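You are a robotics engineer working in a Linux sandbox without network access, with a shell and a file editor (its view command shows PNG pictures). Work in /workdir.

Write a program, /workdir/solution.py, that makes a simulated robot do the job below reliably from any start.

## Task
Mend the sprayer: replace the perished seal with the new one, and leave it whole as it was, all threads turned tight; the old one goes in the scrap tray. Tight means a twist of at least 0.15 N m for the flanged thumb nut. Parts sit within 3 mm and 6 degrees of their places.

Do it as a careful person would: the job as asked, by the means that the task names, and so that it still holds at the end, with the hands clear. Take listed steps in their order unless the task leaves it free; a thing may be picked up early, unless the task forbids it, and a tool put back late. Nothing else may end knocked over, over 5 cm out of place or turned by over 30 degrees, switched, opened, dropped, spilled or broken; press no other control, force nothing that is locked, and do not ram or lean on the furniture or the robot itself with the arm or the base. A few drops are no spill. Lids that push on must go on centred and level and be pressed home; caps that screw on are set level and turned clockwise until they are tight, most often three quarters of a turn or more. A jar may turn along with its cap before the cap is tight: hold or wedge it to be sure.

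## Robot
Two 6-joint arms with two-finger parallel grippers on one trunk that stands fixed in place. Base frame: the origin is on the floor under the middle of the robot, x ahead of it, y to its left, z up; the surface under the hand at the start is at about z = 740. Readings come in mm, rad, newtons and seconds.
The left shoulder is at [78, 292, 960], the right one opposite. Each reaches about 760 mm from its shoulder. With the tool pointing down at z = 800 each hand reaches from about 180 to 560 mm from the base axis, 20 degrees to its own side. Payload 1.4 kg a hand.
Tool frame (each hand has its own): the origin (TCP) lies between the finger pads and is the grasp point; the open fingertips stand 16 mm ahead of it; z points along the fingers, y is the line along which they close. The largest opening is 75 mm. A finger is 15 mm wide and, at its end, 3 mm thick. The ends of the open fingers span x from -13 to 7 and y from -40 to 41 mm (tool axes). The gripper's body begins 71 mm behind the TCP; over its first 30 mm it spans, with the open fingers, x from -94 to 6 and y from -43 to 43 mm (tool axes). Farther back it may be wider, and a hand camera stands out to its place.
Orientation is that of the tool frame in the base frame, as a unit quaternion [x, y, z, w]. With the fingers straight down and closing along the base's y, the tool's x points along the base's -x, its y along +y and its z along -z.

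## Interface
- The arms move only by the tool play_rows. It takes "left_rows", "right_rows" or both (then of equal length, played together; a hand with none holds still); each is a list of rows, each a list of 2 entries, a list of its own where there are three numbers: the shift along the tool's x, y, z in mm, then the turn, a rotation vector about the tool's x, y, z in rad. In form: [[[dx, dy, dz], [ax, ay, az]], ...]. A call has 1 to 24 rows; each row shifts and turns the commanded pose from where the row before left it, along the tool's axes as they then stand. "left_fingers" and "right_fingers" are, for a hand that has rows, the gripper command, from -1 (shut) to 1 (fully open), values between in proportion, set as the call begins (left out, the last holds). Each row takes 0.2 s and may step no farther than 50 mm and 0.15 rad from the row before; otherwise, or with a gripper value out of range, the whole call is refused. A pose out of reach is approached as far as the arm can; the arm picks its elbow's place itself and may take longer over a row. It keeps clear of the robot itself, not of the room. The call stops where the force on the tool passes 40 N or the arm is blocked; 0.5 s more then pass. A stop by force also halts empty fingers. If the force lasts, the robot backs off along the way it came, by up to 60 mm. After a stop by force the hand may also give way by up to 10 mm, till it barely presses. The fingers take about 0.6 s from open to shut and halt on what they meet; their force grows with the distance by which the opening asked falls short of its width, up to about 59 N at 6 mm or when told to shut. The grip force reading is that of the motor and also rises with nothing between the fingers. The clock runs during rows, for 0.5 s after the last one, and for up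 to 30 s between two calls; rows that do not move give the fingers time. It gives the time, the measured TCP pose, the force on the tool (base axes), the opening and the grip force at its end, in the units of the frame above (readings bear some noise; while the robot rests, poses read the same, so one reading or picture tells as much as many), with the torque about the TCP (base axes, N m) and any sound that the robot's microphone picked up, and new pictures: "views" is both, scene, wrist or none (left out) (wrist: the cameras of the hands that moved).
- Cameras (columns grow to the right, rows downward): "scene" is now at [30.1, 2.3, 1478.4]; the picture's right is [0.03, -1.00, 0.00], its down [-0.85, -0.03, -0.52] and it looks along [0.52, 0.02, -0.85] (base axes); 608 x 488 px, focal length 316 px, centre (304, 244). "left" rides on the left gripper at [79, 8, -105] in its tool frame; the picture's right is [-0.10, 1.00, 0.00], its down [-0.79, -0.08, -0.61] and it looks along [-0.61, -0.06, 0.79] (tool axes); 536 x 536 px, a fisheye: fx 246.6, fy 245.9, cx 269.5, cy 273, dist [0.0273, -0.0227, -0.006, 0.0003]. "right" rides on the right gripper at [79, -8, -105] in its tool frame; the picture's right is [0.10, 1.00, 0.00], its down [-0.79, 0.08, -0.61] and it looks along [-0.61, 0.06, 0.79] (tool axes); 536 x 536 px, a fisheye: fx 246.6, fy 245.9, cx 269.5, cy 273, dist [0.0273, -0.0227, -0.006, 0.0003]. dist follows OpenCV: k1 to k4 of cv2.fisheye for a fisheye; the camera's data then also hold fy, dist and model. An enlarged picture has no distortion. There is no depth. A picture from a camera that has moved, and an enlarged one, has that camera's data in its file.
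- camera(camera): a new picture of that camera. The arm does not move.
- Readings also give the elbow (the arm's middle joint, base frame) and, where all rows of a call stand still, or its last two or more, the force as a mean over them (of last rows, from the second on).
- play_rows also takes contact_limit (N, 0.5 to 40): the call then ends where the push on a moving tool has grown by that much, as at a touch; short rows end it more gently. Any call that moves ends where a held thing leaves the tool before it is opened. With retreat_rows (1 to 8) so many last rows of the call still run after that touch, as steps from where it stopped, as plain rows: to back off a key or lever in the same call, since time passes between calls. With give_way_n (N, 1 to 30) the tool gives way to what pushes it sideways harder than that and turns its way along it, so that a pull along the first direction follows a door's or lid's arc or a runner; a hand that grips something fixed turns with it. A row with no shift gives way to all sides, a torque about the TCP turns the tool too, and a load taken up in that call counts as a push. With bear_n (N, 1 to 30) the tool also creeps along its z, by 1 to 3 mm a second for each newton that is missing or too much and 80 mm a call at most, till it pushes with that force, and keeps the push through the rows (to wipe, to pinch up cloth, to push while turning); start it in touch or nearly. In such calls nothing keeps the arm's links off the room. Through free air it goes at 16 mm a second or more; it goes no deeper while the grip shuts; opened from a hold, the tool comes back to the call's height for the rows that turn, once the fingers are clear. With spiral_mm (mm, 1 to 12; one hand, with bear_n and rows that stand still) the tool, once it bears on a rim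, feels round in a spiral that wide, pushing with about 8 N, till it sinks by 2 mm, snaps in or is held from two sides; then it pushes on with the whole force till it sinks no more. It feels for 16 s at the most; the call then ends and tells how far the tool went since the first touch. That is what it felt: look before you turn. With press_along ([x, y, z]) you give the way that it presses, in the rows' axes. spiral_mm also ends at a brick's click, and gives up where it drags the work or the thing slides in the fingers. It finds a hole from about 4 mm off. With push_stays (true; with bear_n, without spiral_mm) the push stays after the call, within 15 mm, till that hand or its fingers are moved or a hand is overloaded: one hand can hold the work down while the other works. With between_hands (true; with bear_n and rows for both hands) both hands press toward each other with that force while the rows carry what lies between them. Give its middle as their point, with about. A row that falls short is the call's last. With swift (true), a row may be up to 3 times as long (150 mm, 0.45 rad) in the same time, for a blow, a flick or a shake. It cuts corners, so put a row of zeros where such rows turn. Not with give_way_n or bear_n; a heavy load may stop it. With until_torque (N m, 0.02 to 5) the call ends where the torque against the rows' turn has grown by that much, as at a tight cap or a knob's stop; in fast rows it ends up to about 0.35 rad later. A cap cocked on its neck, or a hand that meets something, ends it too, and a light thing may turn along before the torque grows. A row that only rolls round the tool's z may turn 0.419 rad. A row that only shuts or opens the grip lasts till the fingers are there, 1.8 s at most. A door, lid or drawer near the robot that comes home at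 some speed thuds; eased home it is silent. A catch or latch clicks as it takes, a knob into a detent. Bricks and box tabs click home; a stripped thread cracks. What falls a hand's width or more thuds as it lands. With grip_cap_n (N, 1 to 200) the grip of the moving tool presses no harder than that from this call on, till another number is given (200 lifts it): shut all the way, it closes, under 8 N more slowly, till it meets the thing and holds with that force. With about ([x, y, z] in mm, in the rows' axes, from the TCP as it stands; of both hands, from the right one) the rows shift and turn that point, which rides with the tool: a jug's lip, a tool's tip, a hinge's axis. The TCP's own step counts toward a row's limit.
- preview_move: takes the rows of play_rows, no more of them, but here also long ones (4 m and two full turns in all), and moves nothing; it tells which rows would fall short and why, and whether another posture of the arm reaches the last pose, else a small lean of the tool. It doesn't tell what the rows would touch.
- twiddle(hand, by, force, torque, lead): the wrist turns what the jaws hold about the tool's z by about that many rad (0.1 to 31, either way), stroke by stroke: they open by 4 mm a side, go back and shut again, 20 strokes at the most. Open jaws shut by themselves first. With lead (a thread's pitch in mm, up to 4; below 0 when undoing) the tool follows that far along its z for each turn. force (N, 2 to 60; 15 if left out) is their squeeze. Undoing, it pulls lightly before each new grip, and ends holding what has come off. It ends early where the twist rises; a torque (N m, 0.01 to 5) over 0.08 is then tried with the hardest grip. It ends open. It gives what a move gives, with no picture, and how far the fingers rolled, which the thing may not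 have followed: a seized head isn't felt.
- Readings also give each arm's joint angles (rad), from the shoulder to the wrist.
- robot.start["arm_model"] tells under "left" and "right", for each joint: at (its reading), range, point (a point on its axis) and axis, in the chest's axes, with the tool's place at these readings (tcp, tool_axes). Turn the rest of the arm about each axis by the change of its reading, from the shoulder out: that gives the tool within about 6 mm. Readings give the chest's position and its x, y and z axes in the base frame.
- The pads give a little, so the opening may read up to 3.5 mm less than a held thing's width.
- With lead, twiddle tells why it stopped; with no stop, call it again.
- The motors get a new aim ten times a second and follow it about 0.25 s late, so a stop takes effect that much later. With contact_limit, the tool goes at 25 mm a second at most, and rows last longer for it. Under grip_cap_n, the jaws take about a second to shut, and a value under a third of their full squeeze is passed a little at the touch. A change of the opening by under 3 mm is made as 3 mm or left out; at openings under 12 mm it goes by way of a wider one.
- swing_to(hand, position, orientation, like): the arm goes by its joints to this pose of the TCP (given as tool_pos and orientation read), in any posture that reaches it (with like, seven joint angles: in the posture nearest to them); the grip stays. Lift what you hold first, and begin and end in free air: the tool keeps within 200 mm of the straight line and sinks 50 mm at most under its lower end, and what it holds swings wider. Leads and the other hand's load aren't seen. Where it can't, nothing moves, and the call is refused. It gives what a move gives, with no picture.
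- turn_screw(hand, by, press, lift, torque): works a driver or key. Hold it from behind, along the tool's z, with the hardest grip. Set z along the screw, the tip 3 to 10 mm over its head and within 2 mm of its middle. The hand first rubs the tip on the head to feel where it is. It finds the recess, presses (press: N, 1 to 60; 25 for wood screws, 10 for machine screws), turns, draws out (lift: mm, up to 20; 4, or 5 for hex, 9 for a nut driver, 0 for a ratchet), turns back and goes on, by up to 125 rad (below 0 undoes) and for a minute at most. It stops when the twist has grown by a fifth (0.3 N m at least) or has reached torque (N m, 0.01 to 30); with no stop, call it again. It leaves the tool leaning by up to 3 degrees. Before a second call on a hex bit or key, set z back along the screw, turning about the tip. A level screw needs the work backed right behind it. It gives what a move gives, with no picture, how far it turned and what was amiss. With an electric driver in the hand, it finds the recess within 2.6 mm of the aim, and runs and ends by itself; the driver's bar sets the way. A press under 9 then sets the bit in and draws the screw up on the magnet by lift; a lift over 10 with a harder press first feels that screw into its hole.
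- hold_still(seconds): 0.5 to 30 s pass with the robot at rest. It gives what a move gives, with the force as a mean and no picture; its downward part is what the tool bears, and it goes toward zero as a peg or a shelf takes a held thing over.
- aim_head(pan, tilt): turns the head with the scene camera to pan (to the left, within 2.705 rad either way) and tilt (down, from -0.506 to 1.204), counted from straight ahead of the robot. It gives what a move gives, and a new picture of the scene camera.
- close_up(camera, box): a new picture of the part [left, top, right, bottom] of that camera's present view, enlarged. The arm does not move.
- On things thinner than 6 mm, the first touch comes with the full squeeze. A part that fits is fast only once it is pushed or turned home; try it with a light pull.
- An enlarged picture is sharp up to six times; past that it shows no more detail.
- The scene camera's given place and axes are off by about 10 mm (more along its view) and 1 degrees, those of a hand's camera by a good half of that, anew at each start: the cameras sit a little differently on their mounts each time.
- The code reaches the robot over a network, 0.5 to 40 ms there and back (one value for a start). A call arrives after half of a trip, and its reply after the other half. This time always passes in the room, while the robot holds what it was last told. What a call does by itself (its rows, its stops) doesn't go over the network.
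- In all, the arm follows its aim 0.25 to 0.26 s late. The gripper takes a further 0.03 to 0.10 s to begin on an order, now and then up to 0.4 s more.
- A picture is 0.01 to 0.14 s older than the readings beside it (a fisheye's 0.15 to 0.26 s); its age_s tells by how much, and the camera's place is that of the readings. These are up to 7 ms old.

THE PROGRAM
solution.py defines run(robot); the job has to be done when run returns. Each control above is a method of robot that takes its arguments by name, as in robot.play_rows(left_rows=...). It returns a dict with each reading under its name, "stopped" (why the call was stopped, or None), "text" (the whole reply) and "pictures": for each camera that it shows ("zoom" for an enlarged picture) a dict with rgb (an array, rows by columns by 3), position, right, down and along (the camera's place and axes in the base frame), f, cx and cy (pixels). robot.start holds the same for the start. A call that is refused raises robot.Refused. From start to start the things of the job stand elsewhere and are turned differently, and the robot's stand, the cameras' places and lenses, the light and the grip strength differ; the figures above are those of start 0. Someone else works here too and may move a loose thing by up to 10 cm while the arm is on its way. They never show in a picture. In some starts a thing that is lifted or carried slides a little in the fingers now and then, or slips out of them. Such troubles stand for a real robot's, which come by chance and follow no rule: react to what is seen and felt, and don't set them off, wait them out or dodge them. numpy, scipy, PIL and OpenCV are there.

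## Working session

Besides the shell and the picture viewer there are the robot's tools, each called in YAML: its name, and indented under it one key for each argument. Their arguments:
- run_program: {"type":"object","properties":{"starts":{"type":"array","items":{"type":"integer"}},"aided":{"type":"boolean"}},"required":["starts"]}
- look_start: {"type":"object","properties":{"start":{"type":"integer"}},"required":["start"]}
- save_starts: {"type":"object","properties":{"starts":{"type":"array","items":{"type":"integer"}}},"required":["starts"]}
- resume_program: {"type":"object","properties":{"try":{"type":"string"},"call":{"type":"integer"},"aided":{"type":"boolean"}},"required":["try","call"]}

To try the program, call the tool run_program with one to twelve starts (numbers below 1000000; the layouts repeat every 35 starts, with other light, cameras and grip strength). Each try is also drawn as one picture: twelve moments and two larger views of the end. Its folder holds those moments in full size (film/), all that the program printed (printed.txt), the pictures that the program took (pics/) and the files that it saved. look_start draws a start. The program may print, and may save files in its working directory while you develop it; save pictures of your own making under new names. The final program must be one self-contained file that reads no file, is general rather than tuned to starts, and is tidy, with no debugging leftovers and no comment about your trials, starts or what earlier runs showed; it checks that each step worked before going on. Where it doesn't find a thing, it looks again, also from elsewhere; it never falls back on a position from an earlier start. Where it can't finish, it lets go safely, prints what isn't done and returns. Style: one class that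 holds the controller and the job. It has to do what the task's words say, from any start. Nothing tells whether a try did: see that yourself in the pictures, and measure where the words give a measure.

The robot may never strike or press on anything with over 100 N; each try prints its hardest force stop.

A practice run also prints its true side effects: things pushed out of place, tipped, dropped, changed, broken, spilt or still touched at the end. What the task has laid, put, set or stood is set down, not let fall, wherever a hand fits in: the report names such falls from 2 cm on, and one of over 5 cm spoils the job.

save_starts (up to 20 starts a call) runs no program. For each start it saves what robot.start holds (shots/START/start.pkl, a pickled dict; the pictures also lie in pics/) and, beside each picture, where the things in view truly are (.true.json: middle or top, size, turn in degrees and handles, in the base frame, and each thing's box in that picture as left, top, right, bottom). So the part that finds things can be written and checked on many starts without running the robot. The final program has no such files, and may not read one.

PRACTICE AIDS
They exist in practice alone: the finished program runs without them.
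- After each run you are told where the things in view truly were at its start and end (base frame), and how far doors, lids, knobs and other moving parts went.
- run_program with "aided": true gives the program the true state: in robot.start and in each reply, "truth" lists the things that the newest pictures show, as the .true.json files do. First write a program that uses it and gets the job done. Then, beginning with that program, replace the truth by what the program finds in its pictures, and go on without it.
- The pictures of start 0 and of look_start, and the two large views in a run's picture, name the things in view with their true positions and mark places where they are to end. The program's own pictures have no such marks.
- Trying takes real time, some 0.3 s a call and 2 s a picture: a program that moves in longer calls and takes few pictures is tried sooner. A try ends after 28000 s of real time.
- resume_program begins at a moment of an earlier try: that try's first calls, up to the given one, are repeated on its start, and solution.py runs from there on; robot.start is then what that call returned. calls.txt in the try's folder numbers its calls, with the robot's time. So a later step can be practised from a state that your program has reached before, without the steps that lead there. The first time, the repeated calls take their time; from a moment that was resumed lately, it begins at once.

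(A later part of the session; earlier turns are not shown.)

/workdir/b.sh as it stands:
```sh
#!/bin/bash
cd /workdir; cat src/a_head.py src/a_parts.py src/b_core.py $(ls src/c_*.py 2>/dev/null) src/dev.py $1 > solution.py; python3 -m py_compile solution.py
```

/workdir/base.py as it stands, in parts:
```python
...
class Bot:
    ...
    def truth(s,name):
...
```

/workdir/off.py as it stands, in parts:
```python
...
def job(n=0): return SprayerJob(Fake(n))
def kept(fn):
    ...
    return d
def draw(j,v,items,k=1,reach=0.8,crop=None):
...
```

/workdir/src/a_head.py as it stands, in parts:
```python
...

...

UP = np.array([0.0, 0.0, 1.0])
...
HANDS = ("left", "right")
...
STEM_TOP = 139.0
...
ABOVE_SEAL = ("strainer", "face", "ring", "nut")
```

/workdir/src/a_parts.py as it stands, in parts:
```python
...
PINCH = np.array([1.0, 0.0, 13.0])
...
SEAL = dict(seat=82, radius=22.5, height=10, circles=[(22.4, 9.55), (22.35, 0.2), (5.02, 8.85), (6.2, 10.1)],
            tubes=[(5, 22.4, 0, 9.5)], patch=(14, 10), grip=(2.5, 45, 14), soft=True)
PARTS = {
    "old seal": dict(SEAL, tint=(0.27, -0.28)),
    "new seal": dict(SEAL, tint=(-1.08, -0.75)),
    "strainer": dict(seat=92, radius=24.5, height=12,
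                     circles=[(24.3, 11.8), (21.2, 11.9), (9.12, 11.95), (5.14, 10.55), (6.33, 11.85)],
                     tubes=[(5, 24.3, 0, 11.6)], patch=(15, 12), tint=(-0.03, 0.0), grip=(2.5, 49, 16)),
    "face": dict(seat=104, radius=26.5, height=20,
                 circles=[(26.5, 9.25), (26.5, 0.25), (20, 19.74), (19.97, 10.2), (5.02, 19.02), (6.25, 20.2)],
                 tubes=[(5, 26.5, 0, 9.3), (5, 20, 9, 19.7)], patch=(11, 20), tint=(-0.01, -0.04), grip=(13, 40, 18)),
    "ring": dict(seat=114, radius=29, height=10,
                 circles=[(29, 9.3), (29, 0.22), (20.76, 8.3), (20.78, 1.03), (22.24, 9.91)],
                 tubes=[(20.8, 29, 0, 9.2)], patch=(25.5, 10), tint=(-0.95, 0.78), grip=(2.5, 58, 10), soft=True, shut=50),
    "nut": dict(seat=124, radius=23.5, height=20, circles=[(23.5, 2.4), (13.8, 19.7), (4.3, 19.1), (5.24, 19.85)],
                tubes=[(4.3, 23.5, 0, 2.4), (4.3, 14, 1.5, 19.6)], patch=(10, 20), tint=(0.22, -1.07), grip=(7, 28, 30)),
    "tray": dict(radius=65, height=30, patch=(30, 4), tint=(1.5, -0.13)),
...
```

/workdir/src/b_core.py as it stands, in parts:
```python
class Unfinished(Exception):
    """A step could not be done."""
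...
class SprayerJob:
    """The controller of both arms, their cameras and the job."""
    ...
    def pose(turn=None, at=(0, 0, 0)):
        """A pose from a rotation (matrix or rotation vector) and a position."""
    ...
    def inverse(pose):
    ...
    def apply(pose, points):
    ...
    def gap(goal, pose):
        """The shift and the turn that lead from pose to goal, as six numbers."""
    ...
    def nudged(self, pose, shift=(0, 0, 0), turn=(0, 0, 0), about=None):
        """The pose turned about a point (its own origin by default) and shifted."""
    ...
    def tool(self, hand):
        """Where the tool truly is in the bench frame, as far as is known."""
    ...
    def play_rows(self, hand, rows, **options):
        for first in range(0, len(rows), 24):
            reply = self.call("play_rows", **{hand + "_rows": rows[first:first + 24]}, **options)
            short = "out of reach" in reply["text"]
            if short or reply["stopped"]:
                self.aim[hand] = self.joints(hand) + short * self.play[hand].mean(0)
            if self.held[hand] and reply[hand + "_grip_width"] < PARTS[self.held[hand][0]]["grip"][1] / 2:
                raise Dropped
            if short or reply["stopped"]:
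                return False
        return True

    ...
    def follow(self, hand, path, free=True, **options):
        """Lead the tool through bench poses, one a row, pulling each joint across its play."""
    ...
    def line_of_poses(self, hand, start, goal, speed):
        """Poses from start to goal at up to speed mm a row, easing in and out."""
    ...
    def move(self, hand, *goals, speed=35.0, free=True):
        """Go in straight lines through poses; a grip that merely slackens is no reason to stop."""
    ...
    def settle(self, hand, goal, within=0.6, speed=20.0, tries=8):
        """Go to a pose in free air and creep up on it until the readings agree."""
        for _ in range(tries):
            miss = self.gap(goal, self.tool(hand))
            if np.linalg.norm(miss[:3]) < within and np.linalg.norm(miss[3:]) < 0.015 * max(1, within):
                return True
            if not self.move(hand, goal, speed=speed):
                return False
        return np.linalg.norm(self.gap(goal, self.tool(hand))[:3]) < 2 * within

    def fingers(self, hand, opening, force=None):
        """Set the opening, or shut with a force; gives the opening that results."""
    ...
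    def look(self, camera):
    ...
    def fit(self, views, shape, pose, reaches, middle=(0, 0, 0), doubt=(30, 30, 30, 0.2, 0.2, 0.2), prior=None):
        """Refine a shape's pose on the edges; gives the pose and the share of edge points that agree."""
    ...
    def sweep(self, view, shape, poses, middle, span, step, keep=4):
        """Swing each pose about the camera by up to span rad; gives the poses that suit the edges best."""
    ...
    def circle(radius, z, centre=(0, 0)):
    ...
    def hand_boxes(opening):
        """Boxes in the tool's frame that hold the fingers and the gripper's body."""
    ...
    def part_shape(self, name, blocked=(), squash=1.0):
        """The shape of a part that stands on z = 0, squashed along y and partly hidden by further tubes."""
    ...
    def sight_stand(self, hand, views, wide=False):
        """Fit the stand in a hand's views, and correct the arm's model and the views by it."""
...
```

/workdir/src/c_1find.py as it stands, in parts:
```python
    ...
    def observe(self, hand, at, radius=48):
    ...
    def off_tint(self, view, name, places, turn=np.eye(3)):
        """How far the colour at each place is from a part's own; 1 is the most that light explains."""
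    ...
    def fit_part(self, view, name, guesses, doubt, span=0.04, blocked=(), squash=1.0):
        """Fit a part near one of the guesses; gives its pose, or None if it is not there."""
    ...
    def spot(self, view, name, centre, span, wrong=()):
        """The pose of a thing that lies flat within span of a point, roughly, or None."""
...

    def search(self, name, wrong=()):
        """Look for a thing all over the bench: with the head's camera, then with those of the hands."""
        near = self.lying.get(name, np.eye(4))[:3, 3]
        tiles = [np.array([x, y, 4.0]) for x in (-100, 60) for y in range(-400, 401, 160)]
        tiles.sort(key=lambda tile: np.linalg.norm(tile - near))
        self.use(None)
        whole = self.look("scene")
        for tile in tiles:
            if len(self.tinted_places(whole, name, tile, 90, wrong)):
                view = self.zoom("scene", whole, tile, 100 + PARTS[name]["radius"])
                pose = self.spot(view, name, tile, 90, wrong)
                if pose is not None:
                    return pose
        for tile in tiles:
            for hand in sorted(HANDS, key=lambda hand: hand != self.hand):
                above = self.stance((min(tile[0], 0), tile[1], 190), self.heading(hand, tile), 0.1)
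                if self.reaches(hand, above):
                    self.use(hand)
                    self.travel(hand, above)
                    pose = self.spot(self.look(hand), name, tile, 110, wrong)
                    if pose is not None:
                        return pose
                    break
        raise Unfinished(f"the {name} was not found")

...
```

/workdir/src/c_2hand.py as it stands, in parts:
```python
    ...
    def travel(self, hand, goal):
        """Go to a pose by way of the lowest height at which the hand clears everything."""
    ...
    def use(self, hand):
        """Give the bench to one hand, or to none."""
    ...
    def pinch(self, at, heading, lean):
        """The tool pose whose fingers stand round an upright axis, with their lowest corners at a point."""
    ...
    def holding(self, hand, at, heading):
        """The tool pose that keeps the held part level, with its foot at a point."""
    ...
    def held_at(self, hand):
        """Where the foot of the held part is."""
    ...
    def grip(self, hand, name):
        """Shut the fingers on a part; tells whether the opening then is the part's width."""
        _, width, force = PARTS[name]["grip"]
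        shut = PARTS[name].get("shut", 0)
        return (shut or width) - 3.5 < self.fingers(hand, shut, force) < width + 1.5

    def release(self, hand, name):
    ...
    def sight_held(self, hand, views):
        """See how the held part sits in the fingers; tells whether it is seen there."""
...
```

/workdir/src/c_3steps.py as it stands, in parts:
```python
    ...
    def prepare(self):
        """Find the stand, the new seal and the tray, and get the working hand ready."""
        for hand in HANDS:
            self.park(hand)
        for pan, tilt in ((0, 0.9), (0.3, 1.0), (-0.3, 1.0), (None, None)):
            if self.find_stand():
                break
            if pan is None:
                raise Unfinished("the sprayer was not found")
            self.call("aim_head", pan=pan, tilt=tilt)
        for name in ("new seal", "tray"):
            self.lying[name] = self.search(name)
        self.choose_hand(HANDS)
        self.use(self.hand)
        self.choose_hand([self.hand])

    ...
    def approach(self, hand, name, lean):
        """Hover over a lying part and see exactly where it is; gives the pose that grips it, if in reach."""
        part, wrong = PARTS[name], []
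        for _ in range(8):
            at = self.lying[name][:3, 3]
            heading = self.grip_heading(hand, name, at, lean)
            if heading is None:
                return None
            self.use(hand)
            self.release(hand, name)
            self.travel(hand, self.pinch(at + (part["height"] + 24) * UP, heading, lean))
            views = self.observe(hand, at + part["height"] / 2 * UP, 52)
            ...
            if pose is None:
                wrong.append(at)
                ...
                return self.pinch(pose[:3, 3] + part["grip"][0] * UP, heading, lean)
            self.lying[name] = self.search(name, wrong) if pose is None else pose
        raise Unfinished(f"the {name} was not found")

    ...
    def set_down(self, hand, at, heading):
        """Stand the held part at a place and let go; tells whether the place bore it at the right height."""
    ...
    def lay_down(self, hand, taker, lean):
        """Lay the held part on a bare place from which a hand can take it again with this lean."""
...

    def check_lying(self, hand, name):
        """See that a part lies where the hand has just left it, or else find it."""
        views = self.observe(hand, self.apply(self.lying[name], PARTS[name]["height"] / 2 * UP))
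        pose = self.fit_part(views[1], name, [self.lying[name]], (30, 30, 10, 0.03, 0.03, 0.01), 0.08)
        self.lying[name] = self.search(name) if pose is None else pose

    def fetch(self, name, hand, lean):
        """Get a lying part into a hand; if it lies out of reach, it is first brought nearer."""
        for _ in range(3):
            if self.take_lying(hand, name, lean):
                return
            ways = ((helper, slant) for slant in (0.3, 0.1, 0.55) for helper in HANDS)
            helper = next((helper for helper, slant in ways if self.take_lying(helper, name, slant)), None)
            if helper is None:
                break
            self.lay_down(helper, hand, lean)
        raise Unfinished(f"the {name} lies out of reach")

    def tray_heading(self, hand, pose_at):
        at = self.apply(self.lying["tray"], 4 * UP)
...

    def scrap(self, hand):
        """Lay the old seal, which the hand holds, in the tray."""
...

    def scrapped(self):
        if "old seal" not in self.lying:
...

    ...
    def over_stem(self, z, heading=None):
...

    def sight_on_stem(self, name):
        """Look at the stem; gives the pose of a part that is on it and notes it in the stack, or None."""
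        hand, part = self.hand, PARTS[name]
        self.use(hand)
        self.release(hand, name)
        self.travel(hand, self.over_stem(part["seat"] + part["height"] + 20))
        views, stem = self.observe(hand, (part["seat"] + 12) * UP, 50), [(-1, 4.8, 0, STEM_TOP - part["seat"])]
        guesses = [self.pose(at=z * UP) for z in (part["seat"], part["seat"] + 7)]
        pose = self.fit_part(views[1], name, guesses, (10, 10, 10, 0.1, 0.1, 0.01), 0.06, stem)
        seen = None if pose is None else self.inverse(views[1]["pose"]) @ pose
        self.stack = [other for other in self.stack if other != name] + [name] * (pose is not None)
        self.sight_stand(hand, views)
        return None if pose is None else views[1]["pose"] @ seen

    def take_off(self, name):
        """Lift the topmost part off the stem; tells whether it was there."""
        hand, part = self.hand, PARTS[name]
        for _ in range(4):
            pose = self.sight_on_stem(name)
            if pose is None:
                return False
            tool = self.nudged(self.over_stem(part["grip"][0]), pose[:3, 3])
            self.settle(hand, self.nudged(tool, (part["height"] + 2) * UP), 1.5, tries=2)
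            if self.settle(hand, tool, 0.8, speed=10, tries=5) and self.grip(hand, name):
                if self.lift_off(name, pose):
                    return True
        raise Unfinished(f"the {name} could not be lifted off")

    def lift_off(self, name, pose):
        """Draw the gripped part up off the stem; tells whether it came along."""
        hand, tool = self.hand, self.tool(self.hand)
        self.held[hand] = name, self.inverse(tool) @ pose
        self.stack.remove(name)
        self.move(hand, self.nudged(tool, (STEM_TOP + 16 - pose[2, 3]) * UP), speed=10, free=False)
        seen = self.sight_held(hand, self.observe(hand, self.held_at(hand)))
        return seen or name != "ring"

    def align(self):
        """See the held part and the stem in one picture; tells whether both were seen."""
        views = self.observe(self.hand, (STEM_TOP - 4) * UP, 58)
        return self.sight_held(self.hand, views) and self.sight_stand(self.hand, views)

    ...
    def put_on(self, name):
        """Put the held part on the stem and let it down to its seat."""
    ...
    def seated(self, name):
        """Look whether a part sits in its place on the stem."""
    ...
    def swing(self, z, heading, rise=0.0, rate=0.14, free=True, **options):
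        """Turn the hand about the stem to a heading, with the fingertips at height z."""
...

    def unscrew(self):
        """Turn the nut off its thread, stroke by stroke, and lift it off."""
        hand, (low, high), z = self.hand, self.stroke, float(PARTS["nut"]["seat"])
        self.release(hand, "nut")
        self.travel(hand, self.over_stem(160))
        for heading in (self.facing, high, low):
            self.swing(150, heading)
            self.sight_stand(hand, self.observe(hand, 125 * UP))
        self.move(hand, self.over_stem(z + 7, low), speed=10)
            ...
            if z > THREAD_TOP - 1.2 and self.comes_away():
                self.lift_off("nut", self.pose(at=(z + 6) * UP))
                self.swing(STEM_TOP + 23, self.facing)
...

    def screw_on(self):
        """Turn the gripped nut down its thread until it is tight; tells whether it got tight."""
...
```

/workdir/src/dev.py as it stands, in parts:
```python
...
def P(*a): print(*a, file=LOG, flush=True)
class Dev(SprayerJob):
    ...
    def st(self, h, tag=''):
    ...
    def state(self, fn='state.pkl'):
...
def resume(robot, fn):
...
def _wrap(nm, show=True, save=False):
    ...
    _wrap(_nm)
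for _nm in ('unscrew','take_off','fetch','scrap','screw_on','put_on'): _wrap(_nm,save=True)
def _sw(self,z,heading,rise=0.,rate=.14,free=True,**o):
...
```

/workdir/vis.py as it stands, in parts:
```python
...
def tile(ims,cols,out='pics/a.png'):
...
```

resume_program:
  try: "runs/016_start14"
  call: 152
  aided: true

```text
start 14: the program ran to its end; ended at 563 s after 190 calls; force stops 1, the hardest at 40 N; side effects: none; picture: runs/018_start14/film.png
truly, at the start (base frame, mm): new seal middle [362.0, 316.0, 753.0], turned -51.0 degrees; gauze strainer middle [365.0, 111.0, 838.0], turned -90.0 degrees; spray face middle [365.0, 111.0, 854.0], turned -90.0 degrees; bumper ring middle [365.0, 111.0, 859.0], turned -90.0 degrees; flanged thumb nut middle [365.0, 111.0, 874.0], turned -90.0 degrees; perished seal middle [365.0, 111.0, 827.0], turned -90.0 degrees; scrap tray top [370.0, -119.0, 744.0], turned 98.0 degrees; scrap tray middle [370.0, -119.0, 755.0], turned -82.0 degrees; yellow spares board middle [364.0, 380.0, 744.0], turned -93.0 degrees; green water glass middle [402.0, -584.0, 784.0], turned 90.0 degrees; red coffee beaker middle [500.0, -584.0, 782.0], turned 90.0 degrees; spray valve stand middle [365.0, 90.0, 809.0], turned -90.0 degrees; amber water glass middle [598.0, -584.0, 781.0], turned 90.0 degrees; red coffee beaker middle [402.0, -664.0, 782.0], turned 90.0 degrees; white drip tray middle [500.0, -664.0, 746.0], turned -90.0 degrees; wash jet middle [452.0, 600.0, 763.0], turned 90.0 degrees
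truly, at the end (base frame, mm): new seal middle [362.0, 316.0, 753.0], turned -51.0 degrees; gauze strainer middle [365.0, 111.0, 838.0], turned -92.0 degrees; spray face middle [364.0, 111.0, 854.0], turned -30.0 degrees; bumper ring middle [394.0, 180.0, 760.0], turned 73.0 degrees; flanged thumb nut middle [257.0, 113.0, 750.0], turned 161.0 degrees; perished seal middle [365.0, 111.0, 827.0], turned -92.0 degrees; scrap tray top [370.0, -119.0, 744.0], turned 98.0 degrees; spray valve stand middle [365.0, 90.0, 809.0], turned -90.0 degrees; scrap tray middle [370.0, -119.0, 755.0], turned -82.0 degrees; green water glass middle [402.0, -584.0, 784.0], turned 90.0 degrees; yellow spares board middle [364.0, 380.0, 744.0], turned -93.0 degrees; leaflet middle [659.0, 42.0, 873.0], turned -81.0 degrees; red coffee beaker middle [402.0, -664.0, 782.0], turned 90.0 degrees; red coffee beaker middle [500.0, -584.0, 782.0], turned 90.0 degrees; amber water glass middle [598.0, -584.0, 781.0], turned 90.0 degrees; white drip tray middle [500.0, -664.0, 746.0], turned -90.0 degrees
```

```bash
cd /workdir; sed -e 's/lag \[[^]]*\]//; s/ T \[[^]]*\]//' runs/018_start14/dbg.txt | cut -c1-150 | grep -v "^state\|sight_on_stem"
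```

```text
===== 0 8
[156 t277.4] fingers 0 8 l [ -0.62  -0.15 126.52]  F [-0.5, 0.8, 1.7] w 57.0 5.3
[157 t279.3] up 20 l [ -0.7   -0.8  145.77]  F [-0.5, 0.5, -0.9] w 57.0 5.5
[158 t281.1] up 26 l [  0.24  -0.77 153.91]  F [1.2, -0.5, -0.5] w 55.5 29.4
  STOPPED 159 play_rows stopped in row 3 (left hand): the held thing left the tool; the commanded pose is now the measured one
[161 t285.6] up 32 l [  0.47  -0.43 159.05]  F [0.1, -0.3, 0.1] w 0.0 40.0
[162 t287.2] up 42 l [  0.08  -0.01 168.05]  F [-0.3, -0.7, -1.7] w 0.0 40.3
[164 t287.2] top l [  0.08  -0.01 168.05]  F [-0.3, -0.7, -1.7] w 0.0 40.3
      ring true [0.0, 0.0, 114.0] tilt 0 yaw -85.0 below tcp 54.1
[165 t288.7] down 32 l [ -0.71  -0.62 157.83]  F [0.6, -0.1, 0.7] w 0.0 40.4
[166 t289.9] down 26 l [ -0.37   0.23 154.86]  F [0.0, 0.6, 4.4] w 0.0 40.3
[167 t291.4] down 20 l [ -0.43  -0.03 154.68]  F [0.3, -0.8, 9.1] w 0.0 40.1
[170 t295.0] released l [ -6.19 -10.   140.94]  F [-2.8, -1.8, 10.5] w 74.5 0.1
      ring true [1.0, 1.0, 116.0] tilt 6 yaw -85.0 below tcp 24.9
[185 t318.8] centred l [  2.82   0.14 131.36]  F [1.8, -1.0, 0.3] w 75.0 0.1
      ring true [-1.0, 1.0, 114.0] tilt 0 yaw -51.0 below tcp 17.4
===== 0 25
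[195 t331.9] fingers 0 25 l [ -0.34   0.2  124.38]  F [-0.4, 0.6, -0.7] w 57.0 24.3
[196 t333.8] up 20 l [ -0.32   1.89 143.89]  F [0.0, 0.0, -0.9] w 57.0 24.2
[197 t335.7] up 26 l [  0.19   0.29 152.97]  F [-1.6, 1.4, -0.1] w 31.8 16.9
[198 t336.6] up 32 l [  1.35   2.4  156.89]  F [0.7, -1.1, -0.6] w 30.8 20.9
[199 t338.1] up 42 l [ -0.41   0.78 165.99]  F [0.0, 0.4, -1.9] w 30.8 21.3
[201 t338.1] top l [ -0.41   0.78 165.99]  F [0.0, 0.4, -1.9] w 30.8 21.3
      ring true [1.0, 2.0, 148.0] tilt 0 yaw -55.0 below tcp 18.0
[202 t340.3] down 32 l [ -1.11   2.35 146.78]  F [-2.5, 1.7, -0.1] w 56.5 30.1
[203 t341.4] down 26 l [  1.13   0.18 148.12]  F [-0.4, -0.1, 0.0] w 57.0 28.2
[204 t342.6] down 20 l [  0.36   1.75 141.21]  F [-0.2, 0.8, 3.0] w 57.0 28.0
[207 t345.4] released l [ -2.94   1.71 121.54]  F [0.3, -0.4, 0.2] w 75.0 0.1
      ring true [0.0, 1.0, 114.0] tilt 0 yaw -58.0 below tcp 7.5
===== 0 3
[217 t356.2] fingers 0 3 l [  0.63  -0.4  125.97]  F [0.1, 0.2, 0.3] w 57.2 7.2
[218 t358.1] up 20 l [ -0.46   1.06 146.2 ]  F [0.0, 0.2, -0.3] w 57.0 5.1
  STOPPED 219 play_rows stopped in row 4 (left hand): the held thing left the tool; the commanded pose is now the measured one
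[221 t362.5] up 26 l [ -1.35  -1.   152.58]  F [0.8, 0.3, 4.6] w 7.5 15.9
[222 t363.6] up 32 l [ -0.26   0.45 152.95]  F [-1.0, 0.5, -5.0] w 7.0 43.5
[223 t365.3] up 42 l [ -1.07  -0.03 153.62]  F [0.7, -0.6, -12.7] w 7.0 42.8
[225 t365.3] top l [ -1.07  -0.03 153.62]  F [0.7, -0.6, -12.7] w 7.0 42.8
      ring true [-2.0, 2.0, 119.0] tilt 13 yaw -60.0 below tcp 34.6
[226 t366.5] down 32 l [ -0.58  -0.03 152.98]  F [-1.0, -0.5, -4.0] w 7.0 42.8
[227 t367.4] down 26 l [ -0.63  -0.03 152.73]  F [0.6, -0.9, 2.5] w 7.0 43.3
[228 t368.7] down 20 l [ -0.73  -0.39 152.31]  F [-1.2, 0.3, 7.9] w 7.0 43.1
[231 t376.6] released l [ -0.01  -0.69 140.11]  F [-1.1, 0.8, 9.8] w 31.0 0.1
      ring true [-1.0, 0.0, 119.0] tilt 10 yaw -62.0 below tcp 21.1
[246 t418.7] centred l [ -1.4    0.22 139.87]  F [-2.4, 0.8, 13.2] w 32.2 0.1
      ring true [-2.0, 0.0, 118.0] tilt 9 yaw -61.0 below tcp 21.9
===== 0 14
[256 t441.6] fingers 0 14 l [  1.2   -0.17 139.89]  F [-2.6, 0.9, 23.0] w 8.5 25.1
[257 t443.6] up 20 l [  0.29   0.14 142.52]  F [0.6, -0.9, -12.7] w 7.5 20.5
[258 t445.7] up 26 l [ -0.2    0.31 145.34]  F [0.1, -1.0, -11.9] w 7.5 20.2
[259 t448.0] up 32 l [ -0.54   0.77 148.66]  F [0.3, -0.8, -13.0] w 7.5 21.0
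  STOPPED 260 play_rows stopped in row 11 (left hand): the held thing left the tool; the commanded pose is now the measured one
[262 t452.6] up 42 l [ -1.31   3.07 164.85]  F [-0.4, 0.0, -1.0] w 0.0 33.7
[264 t452.6] top l [ -1.31   3.07 164.85]  F [-0.4, 0.0, -1.0] w 0.0 33.7
      ring true [0.0, -1.0, 114.0] tilt 0 yaw -61.0 below tcp 50.9
[265 t454.2] down 32 l [ -1.1    1.89 160.57]  F [0.7, -1.0, -0.9] w 0.0 33.2
[266 t455.5] down 26 l [ -2.1    2.93 154.43]  F [-1.0, 1.8, 0.9] w 0.0 33.4
[267 t457.0] down 20 l [ -2.46   2.59 154.57]  F [1.1, -0.5, 2.5] w 0.0 33.6
[270 t460.1] released l [ 12.4   30.88 157.17]  F [0.7, 9.5, 22.6] w 73.8 0.1
      ring true [0.0, -1.0, 114.0] tilt 0 yaw -61.0 below tcp 43.2
  STOPPED 278 play_rows stopped in row 7 (left hand): the force on the tool passed its limit at 40 N (the readings are from after the stop); the comma
===== 56.7 10
[279 t479.8] fingers 56.7 10 l [  4.13  10.64 143.92]  F [0.2, 0.1, 0.3] w 56.8 0.0
[280 t481.7] up 20 l [ -5.91   1.24 158.57]  F [0.2, 0.1, 0.1] w 56.8 0.0
[281 t483.6] up 26 l [  1.21  12.11 165.62]  F [0.4, 0.0, -1.0] w 56.8 0.1
[282 t485.2] up 32 l [ -4.99   0.56 172.08]  F [0.3, -0.1, -0.7] w 56.8 0.0
[283 t487.1] up 42 l [  0.72  11.78 182.49]  F [0.5, -0.7, -0.7] w 56.8 0.0
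[285 t487.1] top l [  0.72  11.78 182.49]  F [0.5, -0.7, -0.7] w 56.8 0.0
      ring true [0.0, -1.0, 114.0] tilt 0 yaw -61.0 below tcp 68.5
[286 t488.5] down 32 l [ -8.84   1.64 152.25]  F [0.6, 0.0, 1.2] w 56.8 0.0
[287 t490.6] down 26 l [ -0.05  12.   164.83]  F [-0.2, -0.8, -0.8] w 56.8 0.1
[288 t491.7] down 20 l [ -7.68   0.01 150.24]  F [-0.2, 0.8, 0.4] w 56.8 0.0
[291 t494.8] released l [ -0.97  10.22 122.61]  F [0.5, -0.2, 0.3] w 75.0 0.2
      ring true [29.0, 69.0, 15.0] tilt 180 yaw 73.0 below tcp 107.6
[306 t518.8] centred l [-11.71  -8.13 125.47]  F [2.0, -1.8, -0.2] w 75.0 0.0
      ring true [29.0, 69.0, 15.0] tilt 180 yaw 73.0 below tcp 110.5
===== 0 5
[316 t532.4] fingers 0 5 l [ -5.35   1.84 122.54]  F [1.3, 0.4, 0.0] w 52.5 6.5
[317 t534.3] up 20 l [ -6.28   1.71 142.79]  F [-0.6, 0.6, -1.1] w 52.5 6.3
[318 t535.4] up 26 l [ -6.29   3.08 148.47]  F [-1.5, 0.6, -1.4] w 52.5 6.4
[319 t536.7] up 32 l [ -6.29   0.93 154.9 ]  F [-0.2, 0.2, -0.8] w 52.5 6.6
[320 t538.3] up 42 l [ -5.38   2.9  166.26]  F [-0.7, 0.3, -0.2] w 52.5 5.6
[322 t538.3] top l [ -5.38   2.9  166.26]  F [-0.7, 0.3, -0.2] w 52.5 5.6
      ring true [29.0, 69.0, 15.0] tilt 180 yaw 73.0 below tcp 151.3
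[323 t539.8] down 32 l [ -6.63   0.21 147.68]  F [-0.5, 1.1, 0.9] w 52.5 6.5
[324 t540.7] down 26 l [ -4.69   2.99 146.92]  F [2.8, -2.1, -0.5] w 52.5 6.4
[325 t541.9] down 20 l [ -6.75   1.09 134.99]  F [0.7, 0.5, 1.0] w 52.5 6.4
[328 t544.5] released l [ -7.21   2.98 117.75]  F [-1.5, -0.4, 0.1] w 74.5 0.0
      ring true [29.0, 69.0, 15.0] tilt 180 yaw 73.0 below tcp 102.7
[342 t563.4] centred l [ -1.2   -3.21 132.64]  F [2.2, -0.5, 0.7] w 74.5 0.1
      ring true [29.0, 69.0, 15.0] tilt 180 yaw 73.0 below tcp 117.6
```

```bash
cd /workdir && python3 - <<'EOF'
p='src/b_core.py'; s=open(p).read()
s=s.replace('''        for _ in range(tries):
            miss = self.gap(goal, self.tool(hand))
            if np.linalg.norm(miss[:3]) < within and np.linalg.norm(miss[3:]) < 0.015 * max(1, within):
                return True
            if not self.move(hand, goal, speed=speed):
                return False
        return np.linalg.norm(self.gap(goal, self.tool(hand))[:3]) < 2 * within
''','''        play = self.play[hand].copy()
        for _ in range(tries):
            miss = self.gap(goal, self.tool(hand))
            if np.linalg.norm(miss[:3]) < within and np.linalg.norm(miss[3:]) < 0.015 * max(1, within):
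                return True
            if not self.move(hand, goal, speed=speed):
                break
        if np.linalg.norm(self.gap(goal, self.tool(hand))[:3]) < within + 2:
            return True
        self.play[hand] = play
        return False
''')
open(p,'w').write(s)
EOF
cat > e12.py <<'EOF'
def run(robot):
    j=resume(robot,'/workdir/runs/016_start14/st0152_take_off.pkl'); h=j.hand
    def ring(): j.look(h); return j.truth['bumper ring']
    try:
        for cap,speed in ((200,10),(25,10),(200,25),(40,25),(25,25),(200,10),(14,25),(40,10)):
            j.fingers(h,75); assert j.settle(h,j.over_stem(104),1,10)
            j.fingers(h,0,cap); t0=j.tool(h)
            SprayerJob.follow(j,h,j.line_of_poses(h,t0,j.nudged(t0,52*UP),speed),False)
            t=ring(); w=j.now[h+'_grip_width']
            P('=====',cap,speed,'w',w,'slide %.1f'%(j.tool(h)[2,3]-t0[2,3]-(t['centre'][2]-745-114)),j.tr('ring'))
            if w>20:
                rise=t['centre'][2]-745-114
                j.move(h,j.nudged(j.tool(h),-(rise-3)*UP),speed=6,free=False); j.st(h,'back'); t=ring(); P('   ',j.tr('ring'))
            j.fingers(h,75); t=ring()
            if t['tilt']>2 or t['centre'][2]>860:
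                assert j.settle(h,j.over_stem(116),1,10)
                for a in (0,1.4,0): j.swing(116,j.facing+a); j.fingers(h,58.5); j.fingers(h,75)
                t=ring(); P('centred',j.tr('ring')); assert t['tilt']<=2
    except Exception:
        P(traceback.format_exc())
    j.state()
EOF
./b.sh e12.py
```

```text
(no output)
```

resume_program:
  try: "runs/016_start14"
  call: 152
  aided: true

```text
start 14: the program ran to its end; ended at 358 s after 76 calls; force stops 0; side effects: none; picture: runs/019_start14/film.png
truly, at the start (base frame, mm): new seal middle [362.0, 316.0, 753.0], turned -51.0 degrees; gauze strainer middle [365.0, 111.0, 838.0], turned -90.0 degrees; spray face middle [365.0, 111.0, 854.0], turned -90.0 degrees; bumper ring middle [365.0, 111.0, 859.0], turned -90.0 degrees; flanged thumb nut middle [365.0, 111.0, 874.0], turned -90.0 degrees; perished seal middle [365.0, 111.0, 827.0], turned -90.0 degrees; scrap tray top [370.0, -119.0, 744.0], turned 98.0 degrees; scrap tray middle [370.0, -119.0, 755.0], turned -82.0 degrees; yellow spares board middle [364.0, 380.0, 744.0], turned -93.0 degrees; green water glass middle [402.0, -584.0, 784.0], turned 90.0 degrees; red coffee beaker middle [500.0, -584.0, 782.0], turned 90.0 degrees; spray valve stand middle [365.0, 90.0, 809.0], turned -90.0 degrees; amber water glass middle [598.0, -584.0, 781.0], turned 90.0 degrees; red coffee beaker middle [402.0, -664.0, 782.0], turned 90.0 degrees; white drip tray middle [500.0, -664.0, 746.0], turned -90.0 degrees; wash jet middle [452.0, 600.0, 763.0], turned 90.0 degrees
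truly, at the end (base frame, mm): new seal middle [362.0, 316.0, 753.0], turned -51.0 degrees; gauze strainer middle [365.0, 111.0, 838.0], turned -90.0 degrees; spray face middle [365.0, 111.0, 854.0], turned -88.0 degrees; bumper ring middle [364.0, 112.0, 859.0], turned -87.0 degrees; flanged thumb nut middle [257.0, 113.0, 750.0], turned 161.0 degrees; perished seal middle [365.0, 111.0, 827.0], turned -90.0 degrees; scrap tray top [370.0, -119.0, 744.0], turned 98.0 degrees; spray valve stand middle [365.0, 90.0, 809.0], turned -90.0 degrees; scrap tray middle [370.0, -119.0, 755.0], turned -82.0 degrees; yellow spares board middle [364.0, 380.0, 744.0], turned -93.0 degrees; green water glass middle [402.0, -584.0, 784.0], turned 90.0 degrees; leaflet middle [659.0, 42.0, 873.0], turned -81.0 degrees; red coffee beaker middle [402.0, -664.0, 782.0], turned 90.0 degrees; red coffee beaker middle [500.0, -584.0, 782.0], turned 90.0 degrees; amber water glass middle [598.0, -584.0, 781.0], turned 90.0 degrees; white drip tray middle [500.0, -664.0, 746.0], turned -90.0 degrees
```

```bash
cd /workdir; sed -e 's/lag \[[^]]*\]//; s/ T \[[^]]*\]//' runs/019_start14/dbg.txt | cut -c1-150 | grep -v "^state\|sight_on_stem"
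```

```text
[158 t277.8] fingers 0 200 l [ -0.86   0.55 121.48]  F [-0.9, 0.7, 1.9] w 56.2 52.4
  STOPPED 159 play_rows stopped in row 9 (left hand): the held thing left the tool; the commanded pose is now the measured one
===== 200 10 w 0.0 slide 37.6 true [-1.0, 0.0, 124.0] tilt 1 yaw -89.0
[166 t287.6] fingers 0 25 l [ -0.76   0.14 122.2 ]  F [-0.4, 0.2, 0.0] w 56.8 25.2
===== 25 10 w 31.2 slide 7.9 true [0.0, 1.0, 160.0] tilt 0 yaw -89.0
[169 t293.4] back l [ -2.03   0.67 132.91]  F [-1.5, 1.6, 0.7] w 56.0 27.1
    true [-1.0, 1.0, 117.0] tilt 1 yaw -89.0
[175 t298.3] fingers 0 200 l [ -1.6    0.44 121.65]  F [0.1, 0.9, 4.2] w 56.2 51.5
===== 200 25 w 28.0 slide 6.4 true [-1.0, 0.0, 162.0] tilt 0 yaw -86.0
[178 t303.4] back l [ -1.97  -0.14 129.39]  F [-0.1, -0.6, -0.2] w 55.8 52.1
    true [-1.0, 1.0, 116.0] tilt 0 yaw -86.0
[185 t309.2] fingers 0 40 l [ -1.23   0.89 120.69]  F [0.9, -0.7, 0.9] w 56.5 35.8
===== 40 25 w 29.2 slide 7.1 true [0.0, 1.0, 161.0] tilt 0 yaw -87.0
[188 t314.3] back l [ -1.86   0.71 129.95]  F [-1.1, 0.6, 0.9] w 55.5 51.9
    true [-1.0, 1.0, 116.0] tilt 0 yaw -87.0
[194 t319.8] fingers 0 25 l [ -2.15   1.25 119.59]  F [-1.5, 0.2, 2.1] w 56.5 25.6
===== 25 25 w 34.5 slide 9.3 true [-2.0, 1.0, 157.0] tilt 0 yaw -87.0
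[197 t324.6] back l [ -2.19   1.92 131.28]  F [0.2, 0.2, 0.5] w 56.0 27.1
    true [-1.0, 1.0, 116.0] tilt 1 yaw -87.0
[204 t330.1] fingers 0 200 l [ -1.83   1.22 120.12]  F [-1.3, 1.2, 1.3] w 56.2 51.9
===== 200 10 w 27.5 slide 6.8 true [0.0, 1.0, 160.0] tilt 0 yaw -88.0
[207 t335.8] back l [ -2.44   1.16 128.83]  F [-0.8, 1.6, 0.6] w 55.8 52.2
    true [-1.0, 1.0, 117.0] tilt 0 yaw -88.0
[213 t341.7] fingers 0 14 l [ -1.19   1.25 119.01]  F [0.1, 0.9, 1.8] w 56.8 12.9
===== 14 25 w 43.5 slide 10.3 true [-1.0, 2.0, 156.0] tilt 0 yaw -87.0
[216 t346.6] back l [ -1.4    1.85 131.69]  F [1.6, -0.8, 1.7] w 56.5 17.6
    true [-1.0, 1.0, 114.0] tilt 1 yaw -87.0
[222 t351.6] fingers 0 40 l [ -2.18   0.96 119.06]  F [0.4, 0.1, 1.4] w 56.2 36.0
===== 40 10 w 29.0 slide 9.2 true [-2.0, 2.0, 157.0] tilt 0 yaw -87.0
[225 t357.2] back l [ -1.8    2.01 131.39]  F [0.6, 0.1, 0.6] w 55.8 49.8
    true [-1.0, 1.0, 117.0] tilt 1 yaw -87.0
```

```bash
cd /workdir && cat > t29.py <<'EOF'
from off import *
j=job(14); ims=[]
for fn,w in (('018_start14/k/0201_obs',30.8),('012_start14/k/0213_ring_held',45.2)):
    d=kept(f'runs/{fn}.pkl'); v=d['views'][1]; tool=d['tool']; v['solids']=[(j.inverse(v['pose'])@tool,(),j.hand_boxes(w))]
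    az=np.arctan2(-tool[0,1],tool[1,1]); g=j.pose(az*UP,j.apply(tool,PINCH)-4*UP); sq=(w+.8)/58
    shape=j.part_shape('ring',(),sq)
    T,q=max((j.fit([v],shape,x,(2,1.5,1,.7,.5),5*UP,(10,10,10,.1,.1,.01)) for x in j.sweep(v,shape,[j.nudged(g,UP*k) for k in (-5,0,5)],5*UP,.06,.005)),key=lambda f:f[1])
    print(q,T[:3,3],d['truth']['bumper ring'],j.off_tint(v,'ring',T[None,:3,3],T[:3,:3]*(1,sq,1)))
    ims.append(draw(j,v,[(shape,T)],1,.6))
tile(ims,2)
EOF
python3 t29.py
```

```text
0.9328621908127208 [  1.1    0.19 147.34] {'name': 'bumper ring', 'centre': [366.0, 113.0, 893.0], 'size': [58.0, 58.0, 10.0], 'yaw': -55.0, 'tilt': 0, 'foot_top_z': [887.0, 898.0]} [0.13]
0.4753521126760563 [ -4.8    1.23 146.01] {'name': 'bumper ring', 'centre': [366.0, 110.0, 890.0], 'size': [58.0, 58.0, 10.0], 'yaw': -95.0, 'tilt': 10, 'foot_top_z': [878.0, 902.0]} [0.14]
```

View /workdir/pics/a.png

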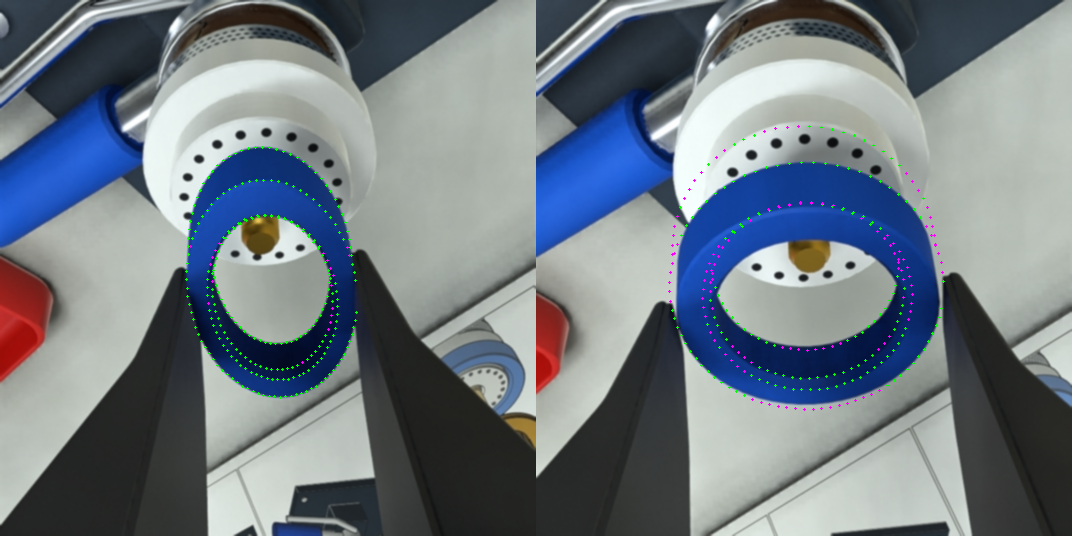

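```bash
cd /workdir && python3 - <<'EOF'
import re
def sub(p,*pairs):
    s=open(p).read()
    for a,b in pairs:
        assert a in s,(p,a[:60]); s=s.replace(a,b)
    open(p,'w').write(s)
sub('src/a_parts.py',("grip=(2.5, 58, 10), soft=True, shut=50)","grip=(2.5, 58, 25), least=24, soft=True)"),
 ("grip=(2.5, 45, 14), soft","grip=(2.5, 45, 14), least=40.5, soft"),("grip=(2.5, 49, 16))","grip=(2.5, 49, 16), least=45.5)"),
 ("grip=(13, 40, 18))","grip=(13, 40, 18), least=36.5)"),("grip=(7, 28, 30))","grip=(7, 28, 30), least=24.5)"))
sub('src/b_core.py',('''< PARTS[self.held[hand][0]]["grip"][1] / 2:''','''< PARTS[self.held[hand][0]]["least"] - 6:'''))
sub('src/c_2hand.py',('''        shut = PARTS[name].get("shut", 0)
        return (shut or width) - 3.5 < self.fingers(hand, shut, force) < width + 1.5
''','''        return PARTS[name]["least"] < self.fingers(hand, 0, force) < width + 1.5
'''))
s=open('src/c_3steps.py').read()
a=s.index('    def check_lying'); b=s.index('    def fetch')
s=s[:a]+'''    def check_lying(self, hand, name):
        """See that a part lies where the hand has just left it, or else find it."""
        at = self.lying[name][:3, 3]
        views = self.observe(hand, at + PARTS[name]["height"] / 2 * UP)
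        pose = self.fit_part(views[1], name, [self.lying[name]], (30, 30, 10, 0.03, 0.03, 0.01), 0.08)
        if pose is None:
            self.locate(hand, name, at)
        else:
            self.lying[name] = pose

    def locate(self, hand, name, at):
        """Find a part that has gone astray from a point: on the stem, close by or anywhere."""
        self.lying.pop(name, None)
        if np.linalg.norm(at[:2]) > 45 or self.sight_on_stem(name) is None:
            near = np.array([at[0], at[1], 4.0])
            pose = self.spot(self.look(self.active), name, near, 140)
            self.lying[name] = self.search(name, near) if pose is None else pose

'''+s[b:]
a=s.index('    def scrap(self'); b=s.index('    def scrapped')
s=s[:a]+'''    def scrap(self):
        """Lay the old seal in the tray, with a hand that reaches there."""
        for _ in range(8):
            hand, at = self.active, self.lying["tray"][:3, 3]
            holds = hand and self.held[hand]
            heading = self.tray_heading(hand, lambda at, h: self.holding(hand, at, h)) if holds else None
            if heading is None:
                ways = ((helper, lean) for lean in (0.25, 0.1, 0.5) for helper in HANDS[::-1]
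                        if self.tray_heading(helper, lambda at, h: self.pinch(at, h, lean)) is not None)
                helper, lean = next(ways, (None, None))
                if helper is None:
                    break
                if holds:
                    self.lay_down(hand, helper, lean)
                self.fetch("old seal", helper, lean)
                continue
            self.travel(hand, self.holding(hand, at + 60 * UP, heading))
            tray = self.spot(self.look(hand), "tray", at, 120)
            self.lying["tray"] = self.search("tray", at) if tray is None else tray
            self.use(hand)
            if tray is not None and np.linalg.norm(tray[:2, 3] - at[:2]) < 20:
                if self.set_down(hand, np.r_[tray[:2, 3], 4], heading):
                    self.check_lying(hand, "old seal")
                    return
        raise Unfinished("the tray could not be reached")

'''+s[b:]
a=s.index('    def sight_on_stem'); b=s.index('    def align')
s=s[:a]+'''    def sight_on_stem(self, name):
        """Look at the stem; gives the pose of a part that is on it and notes it in the stack, or None."""
        hand, part = self.hand, PARTS[name]
        self.use(hand)
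        self.release(hand, name)
        self.travel(hand, self.over_stem(part["seat"] + part["height"] + (10 if name == "nut" else 22)))
        views, stem = self.observe(hand, (part["seat"] + 12) * UP, 50), [(-1, 4.8, 0, STEM_TOP - part["seat"])]
        guesses = [self.pose(at=z * UP) for z in (part["seat"], part["seat"] + 7)]
        if name == "ring":
            aside = self.circle(1, 0)[0][::2]
            guesses += [self.pose(0.25 * np.cross(UP, way), 5 * way + (part["seat"] + 5) * UP) for way in aside]
        pose = self.fit_part(views[1], name, guesses, (10, 10, 10, 0.1, 0.1, 0.01), 0.06, stem)
        seen = None if pose is None else self.inverse(views[1]["pose"]) @ pose
        self.stack = [other for other in self.stack if other != name] + [name] * (pose is not None)
        self.sight_stand(hand, views)
        return None if pose is None else views[1]["pose"] @ seen

    def take_off(self, name):
        """Lift the topmost part off the stem.

        The ring collapses as it leaves the stem and then sinks in the grip, so it is taken deep and lifted briskly.
        """
        hand, part, sinks = self.hand, PARTS[name], 8 * (name == "ring")
        for _ in range(4):
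            pose = self.sight_on_stem(name)
            if pose is None:
                return self.locate(hand, name, np.zeros(3))
            if name == "nut":
                return self.unscrew(pose[2, 3])
            tool = self.over_stem(part["seat"] - 10 if sinks else pose[2, 3] + part["grip"][0])
            self.settle(hand, self.over_stem(pose[2, 3] + part["height"] + 4), 1.5, tries=2)
            if self.settle(hand, tool, 0.8, speed=10, tries=5) and self.grip(hand, name):
                return self.lift_off(name, pose[2, 3] - sinks, 25 if sinks else 10)
        raise Unfinished(f"the {name} could not be lifted off")

    def lift_off(self, name, z, speed):
        """Draw the gripped part, whose foot is at height z, up off the stem."""
        hand, tool = self.hand, self.tool(self.hand)
        self.held[hand] = name, self.inverse(tool) @ self.pose(at=z * UP)
        self.stack.remove(name)
        self.move(hand, self.nudged(tool, (STEM_TOP + 16 - z) * UP), speed=speed, free=False)
        self.sight_held(hand, self.observe(hand, self.held_at(hand)))

'''+s[b:]
s=s.replace('''    def unscrew(self):
        """Turn the nut off its thread, stroke by stroke, and lift it off."""
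        hand, (low, high), z = self.hand, self.stroke, float(PARTS["nut"]["seat"])
        self.release(hand, "nut")
        self.travel(hand, self.over_stem(160))
        for heading in (self.facing, high, low):
            self.swing(150, heading)
''','''    def unscrew(self, z):
        """Turn the nut, whose foot is at height z, off its thread, stroke by stroke, and lift it off."""
        hand, (low, high) = self.hand, self.stroke
        for heading in (high, low):
            self.swing(154, heading)
''').replace('''self.lift_off("nut", self.pose(at=(z + 6) * UP))''','''self.lift_off("nut", z + 6, 10)''')
s=s.replace("self.search(name, wrong) if pose","self.search(name, at, wrong) if pose").replace("self.lying[name] = self.search(name)\n","self.lying[name] = self.search(name, np.zeros(3))\n")
s+='''
    # ------------------------------------------------------------------ the job

    def remove(self, name):
        """Get the topmost part off the sprayer and laid down; tells whether it then lies where it should."""
        if name in self.stack:
            self.take_off(name)
        if name == "old seal" and name not in self.stack and not self.scrapped():
            self.scrap()
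        elif self.held[self.hand]:
            self.lay_down(self.hand, self.hand, self.lean)
        return self.scrapped() if name == "old seal" else name in self.lying

    def mount_part(self, name):
        """Get a part onto the sprayer; tells whether it then sits in its place."""
        if name in self.stack:
            self.take_off(name)
        else:
            self.fetch(name, self.hand, self.lean)
        if not self.held[self.hand]:
            return False
        self.put_on(name)
        return name in self.stack and (name != "nut" or self.screw_on()) and self.seated(name)

    def persist(self, step, name):
        """Repeat a step until it has worked, finding the part again whenever it slips from the fingers."""
        for _ in range(6):
            try:
                if step(name):
                    return
            except Dropped:
                hand = self.active
                at = self.held_at(hand)
                self.release(hand, name)
                self.travel(hand, self.nudged(self.tool(hand), max(0, 170 - self.tool(hand)[2, 3]) * UP))
                self.locate(hand, name, at)
        raise Unfinished(f"the {name} could not be brought to its place")

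    def mend(self):
        self.prepare()
        for name in self.stack[::-1]:
            self.persist(self.remove, name)
        for name in ("new seal", *ABOVE_SEAL):
            self.persist(self.mount_part, name)
        self.use(None)
'''
open('src/c_3steps.py','w').write(s)
sub('src/c_1find.py',('''    def search(self, name, wrong=()):''','''    def search(self, name, near, wrong=()):'''),('''        near = self.lying.get(name, np.eye(4))[:3, 3]\n''',''))
sub('src/dev.py',("for _nm in ('unscrew','take_off','fetch','scrap','screw_on','put_on'): _wrap(_nm,save=True)","for _nm in ('remove','mount_part','scrap','screw_on'): _wrap(_nm,save=True)\nfor _nm in ('locate','fetch','put_on','unscrew'): _wrap(_nm)"))
EOF
cat > e13.py <<'EOF'
def run(robot):
    j=resume(robot,'/workdir/runs/016_start14/st0152_take_off.pkl'); h=j.hand
    try:
        for name in j.stack[::-1]: j.persist(j.remove,name)
        for name in ("new seal", *ABOVE_SEAL[:-1]): j.persist(j.mount_part,name)
        j.mount_part('nut')
    except Exception:
        P(traceback.format_exc())
    j.state()
EOF
./b.sh e13.py
```

```text
(no output)
```

resume_program:
  try: "runs/016_start14"
  call: 152
  aided: true

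```text
start 14: the program ran to its end; ended at 861 s after 418 calls; force stops 0; side effects: none; picture: runs/020_start14/film.png
truly, at the start (base frame, mm): new seal middle [362.0, 316.0, 753.0], turned -51.0 degrees; gauze strainer middle [365.0, 111.0, 838.0], turned -90.0 degrees; spray face middle [365.0, 111.0, 854.0], turned -90.0 degrees; bumper ring middle [365.0, 111.0, 859.0], turned -90.0 degrees; flanged thumb nut middle [365.0, 111.0, 874.0], turned -90.0 degrees; perished seal middle [365.0, 111.0, 827.0], turned -90.0 degrees; scrap tray top [370.0, -119.0, 744.0], turned 98.0 degrees; scrap tray middle [370.0, -119.0, 755.0], turned -82.0 degrees; yellow spares board middle [364.0, 380.0, 744.0], turned -93.0 degrees; green water glass middle [402.0, -584.0, 784.0], turned 90.0 degrees; red coffee beaker middle [500.0, -584.0, 782.0], turned 90.0 degrees; spray valve stand middle [365.0, 90.0, 809.0], turned -90.0 degrees; amber water glass middle [598.0, -584.0, 781.0], turned 90.0 degrees; red coffee beaker middle [402.0, -664.0, 782.0], turned 90.0 degrees; white drip tray middle [500.0, -664.0, 746.0], turned -90.0 degrees; wash jet middle [452.0, 600.0, 763.0], turned 90.0 degrees
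truly, at the end (base frame, mm): new seal middle [365.0, 111.0, 827.0], turned -81.0 degrees; gauze strainer middle [365.0, 111.0, 838.0], turned -29.0 degrees; spray face middle [365.0, 111.0, 854.0], turned -92.0 degrees; bumper ring middle [366.0, 111.0, 859.0], turned -87.0 degrees; flanged thumb nut middle [365.0, 111.0, 874.0], turned -79.0 degrees; perished seal middle [361.0, -120.0, 749.0], turned -165.0 degrees; scrap tray top [370.0, -119.0, 744.0], turned 98.0 degrees; spray valve stand middle [365.0, 90.0, 809.0], turned -90.0 degrees; scrap tray middle [370.0, -119.0, 755.0], turned -82.0 degrees; green water glass middle [402.0, -584.0, 784.0], turned 90.0 degrees; leaflet middle [659.0, 42.0, 873.0], turned -81.0 degrees; yellow spares board middle [364.0, 379.0, 744.0], turned -93.0 degrees; red coffee beaker middle [402.0, -664.0, 782.0], turned 90.0 degrees; red coffee beaker middle [500.0, -584.0, 782.0], turned 90.0 degrees; amber water glass middle [598.0, -584.0, 781.0], turned 90.0 degrees; white drip tray middle [500.0, -664.0, 746.0], turned -90.0 degrees
```

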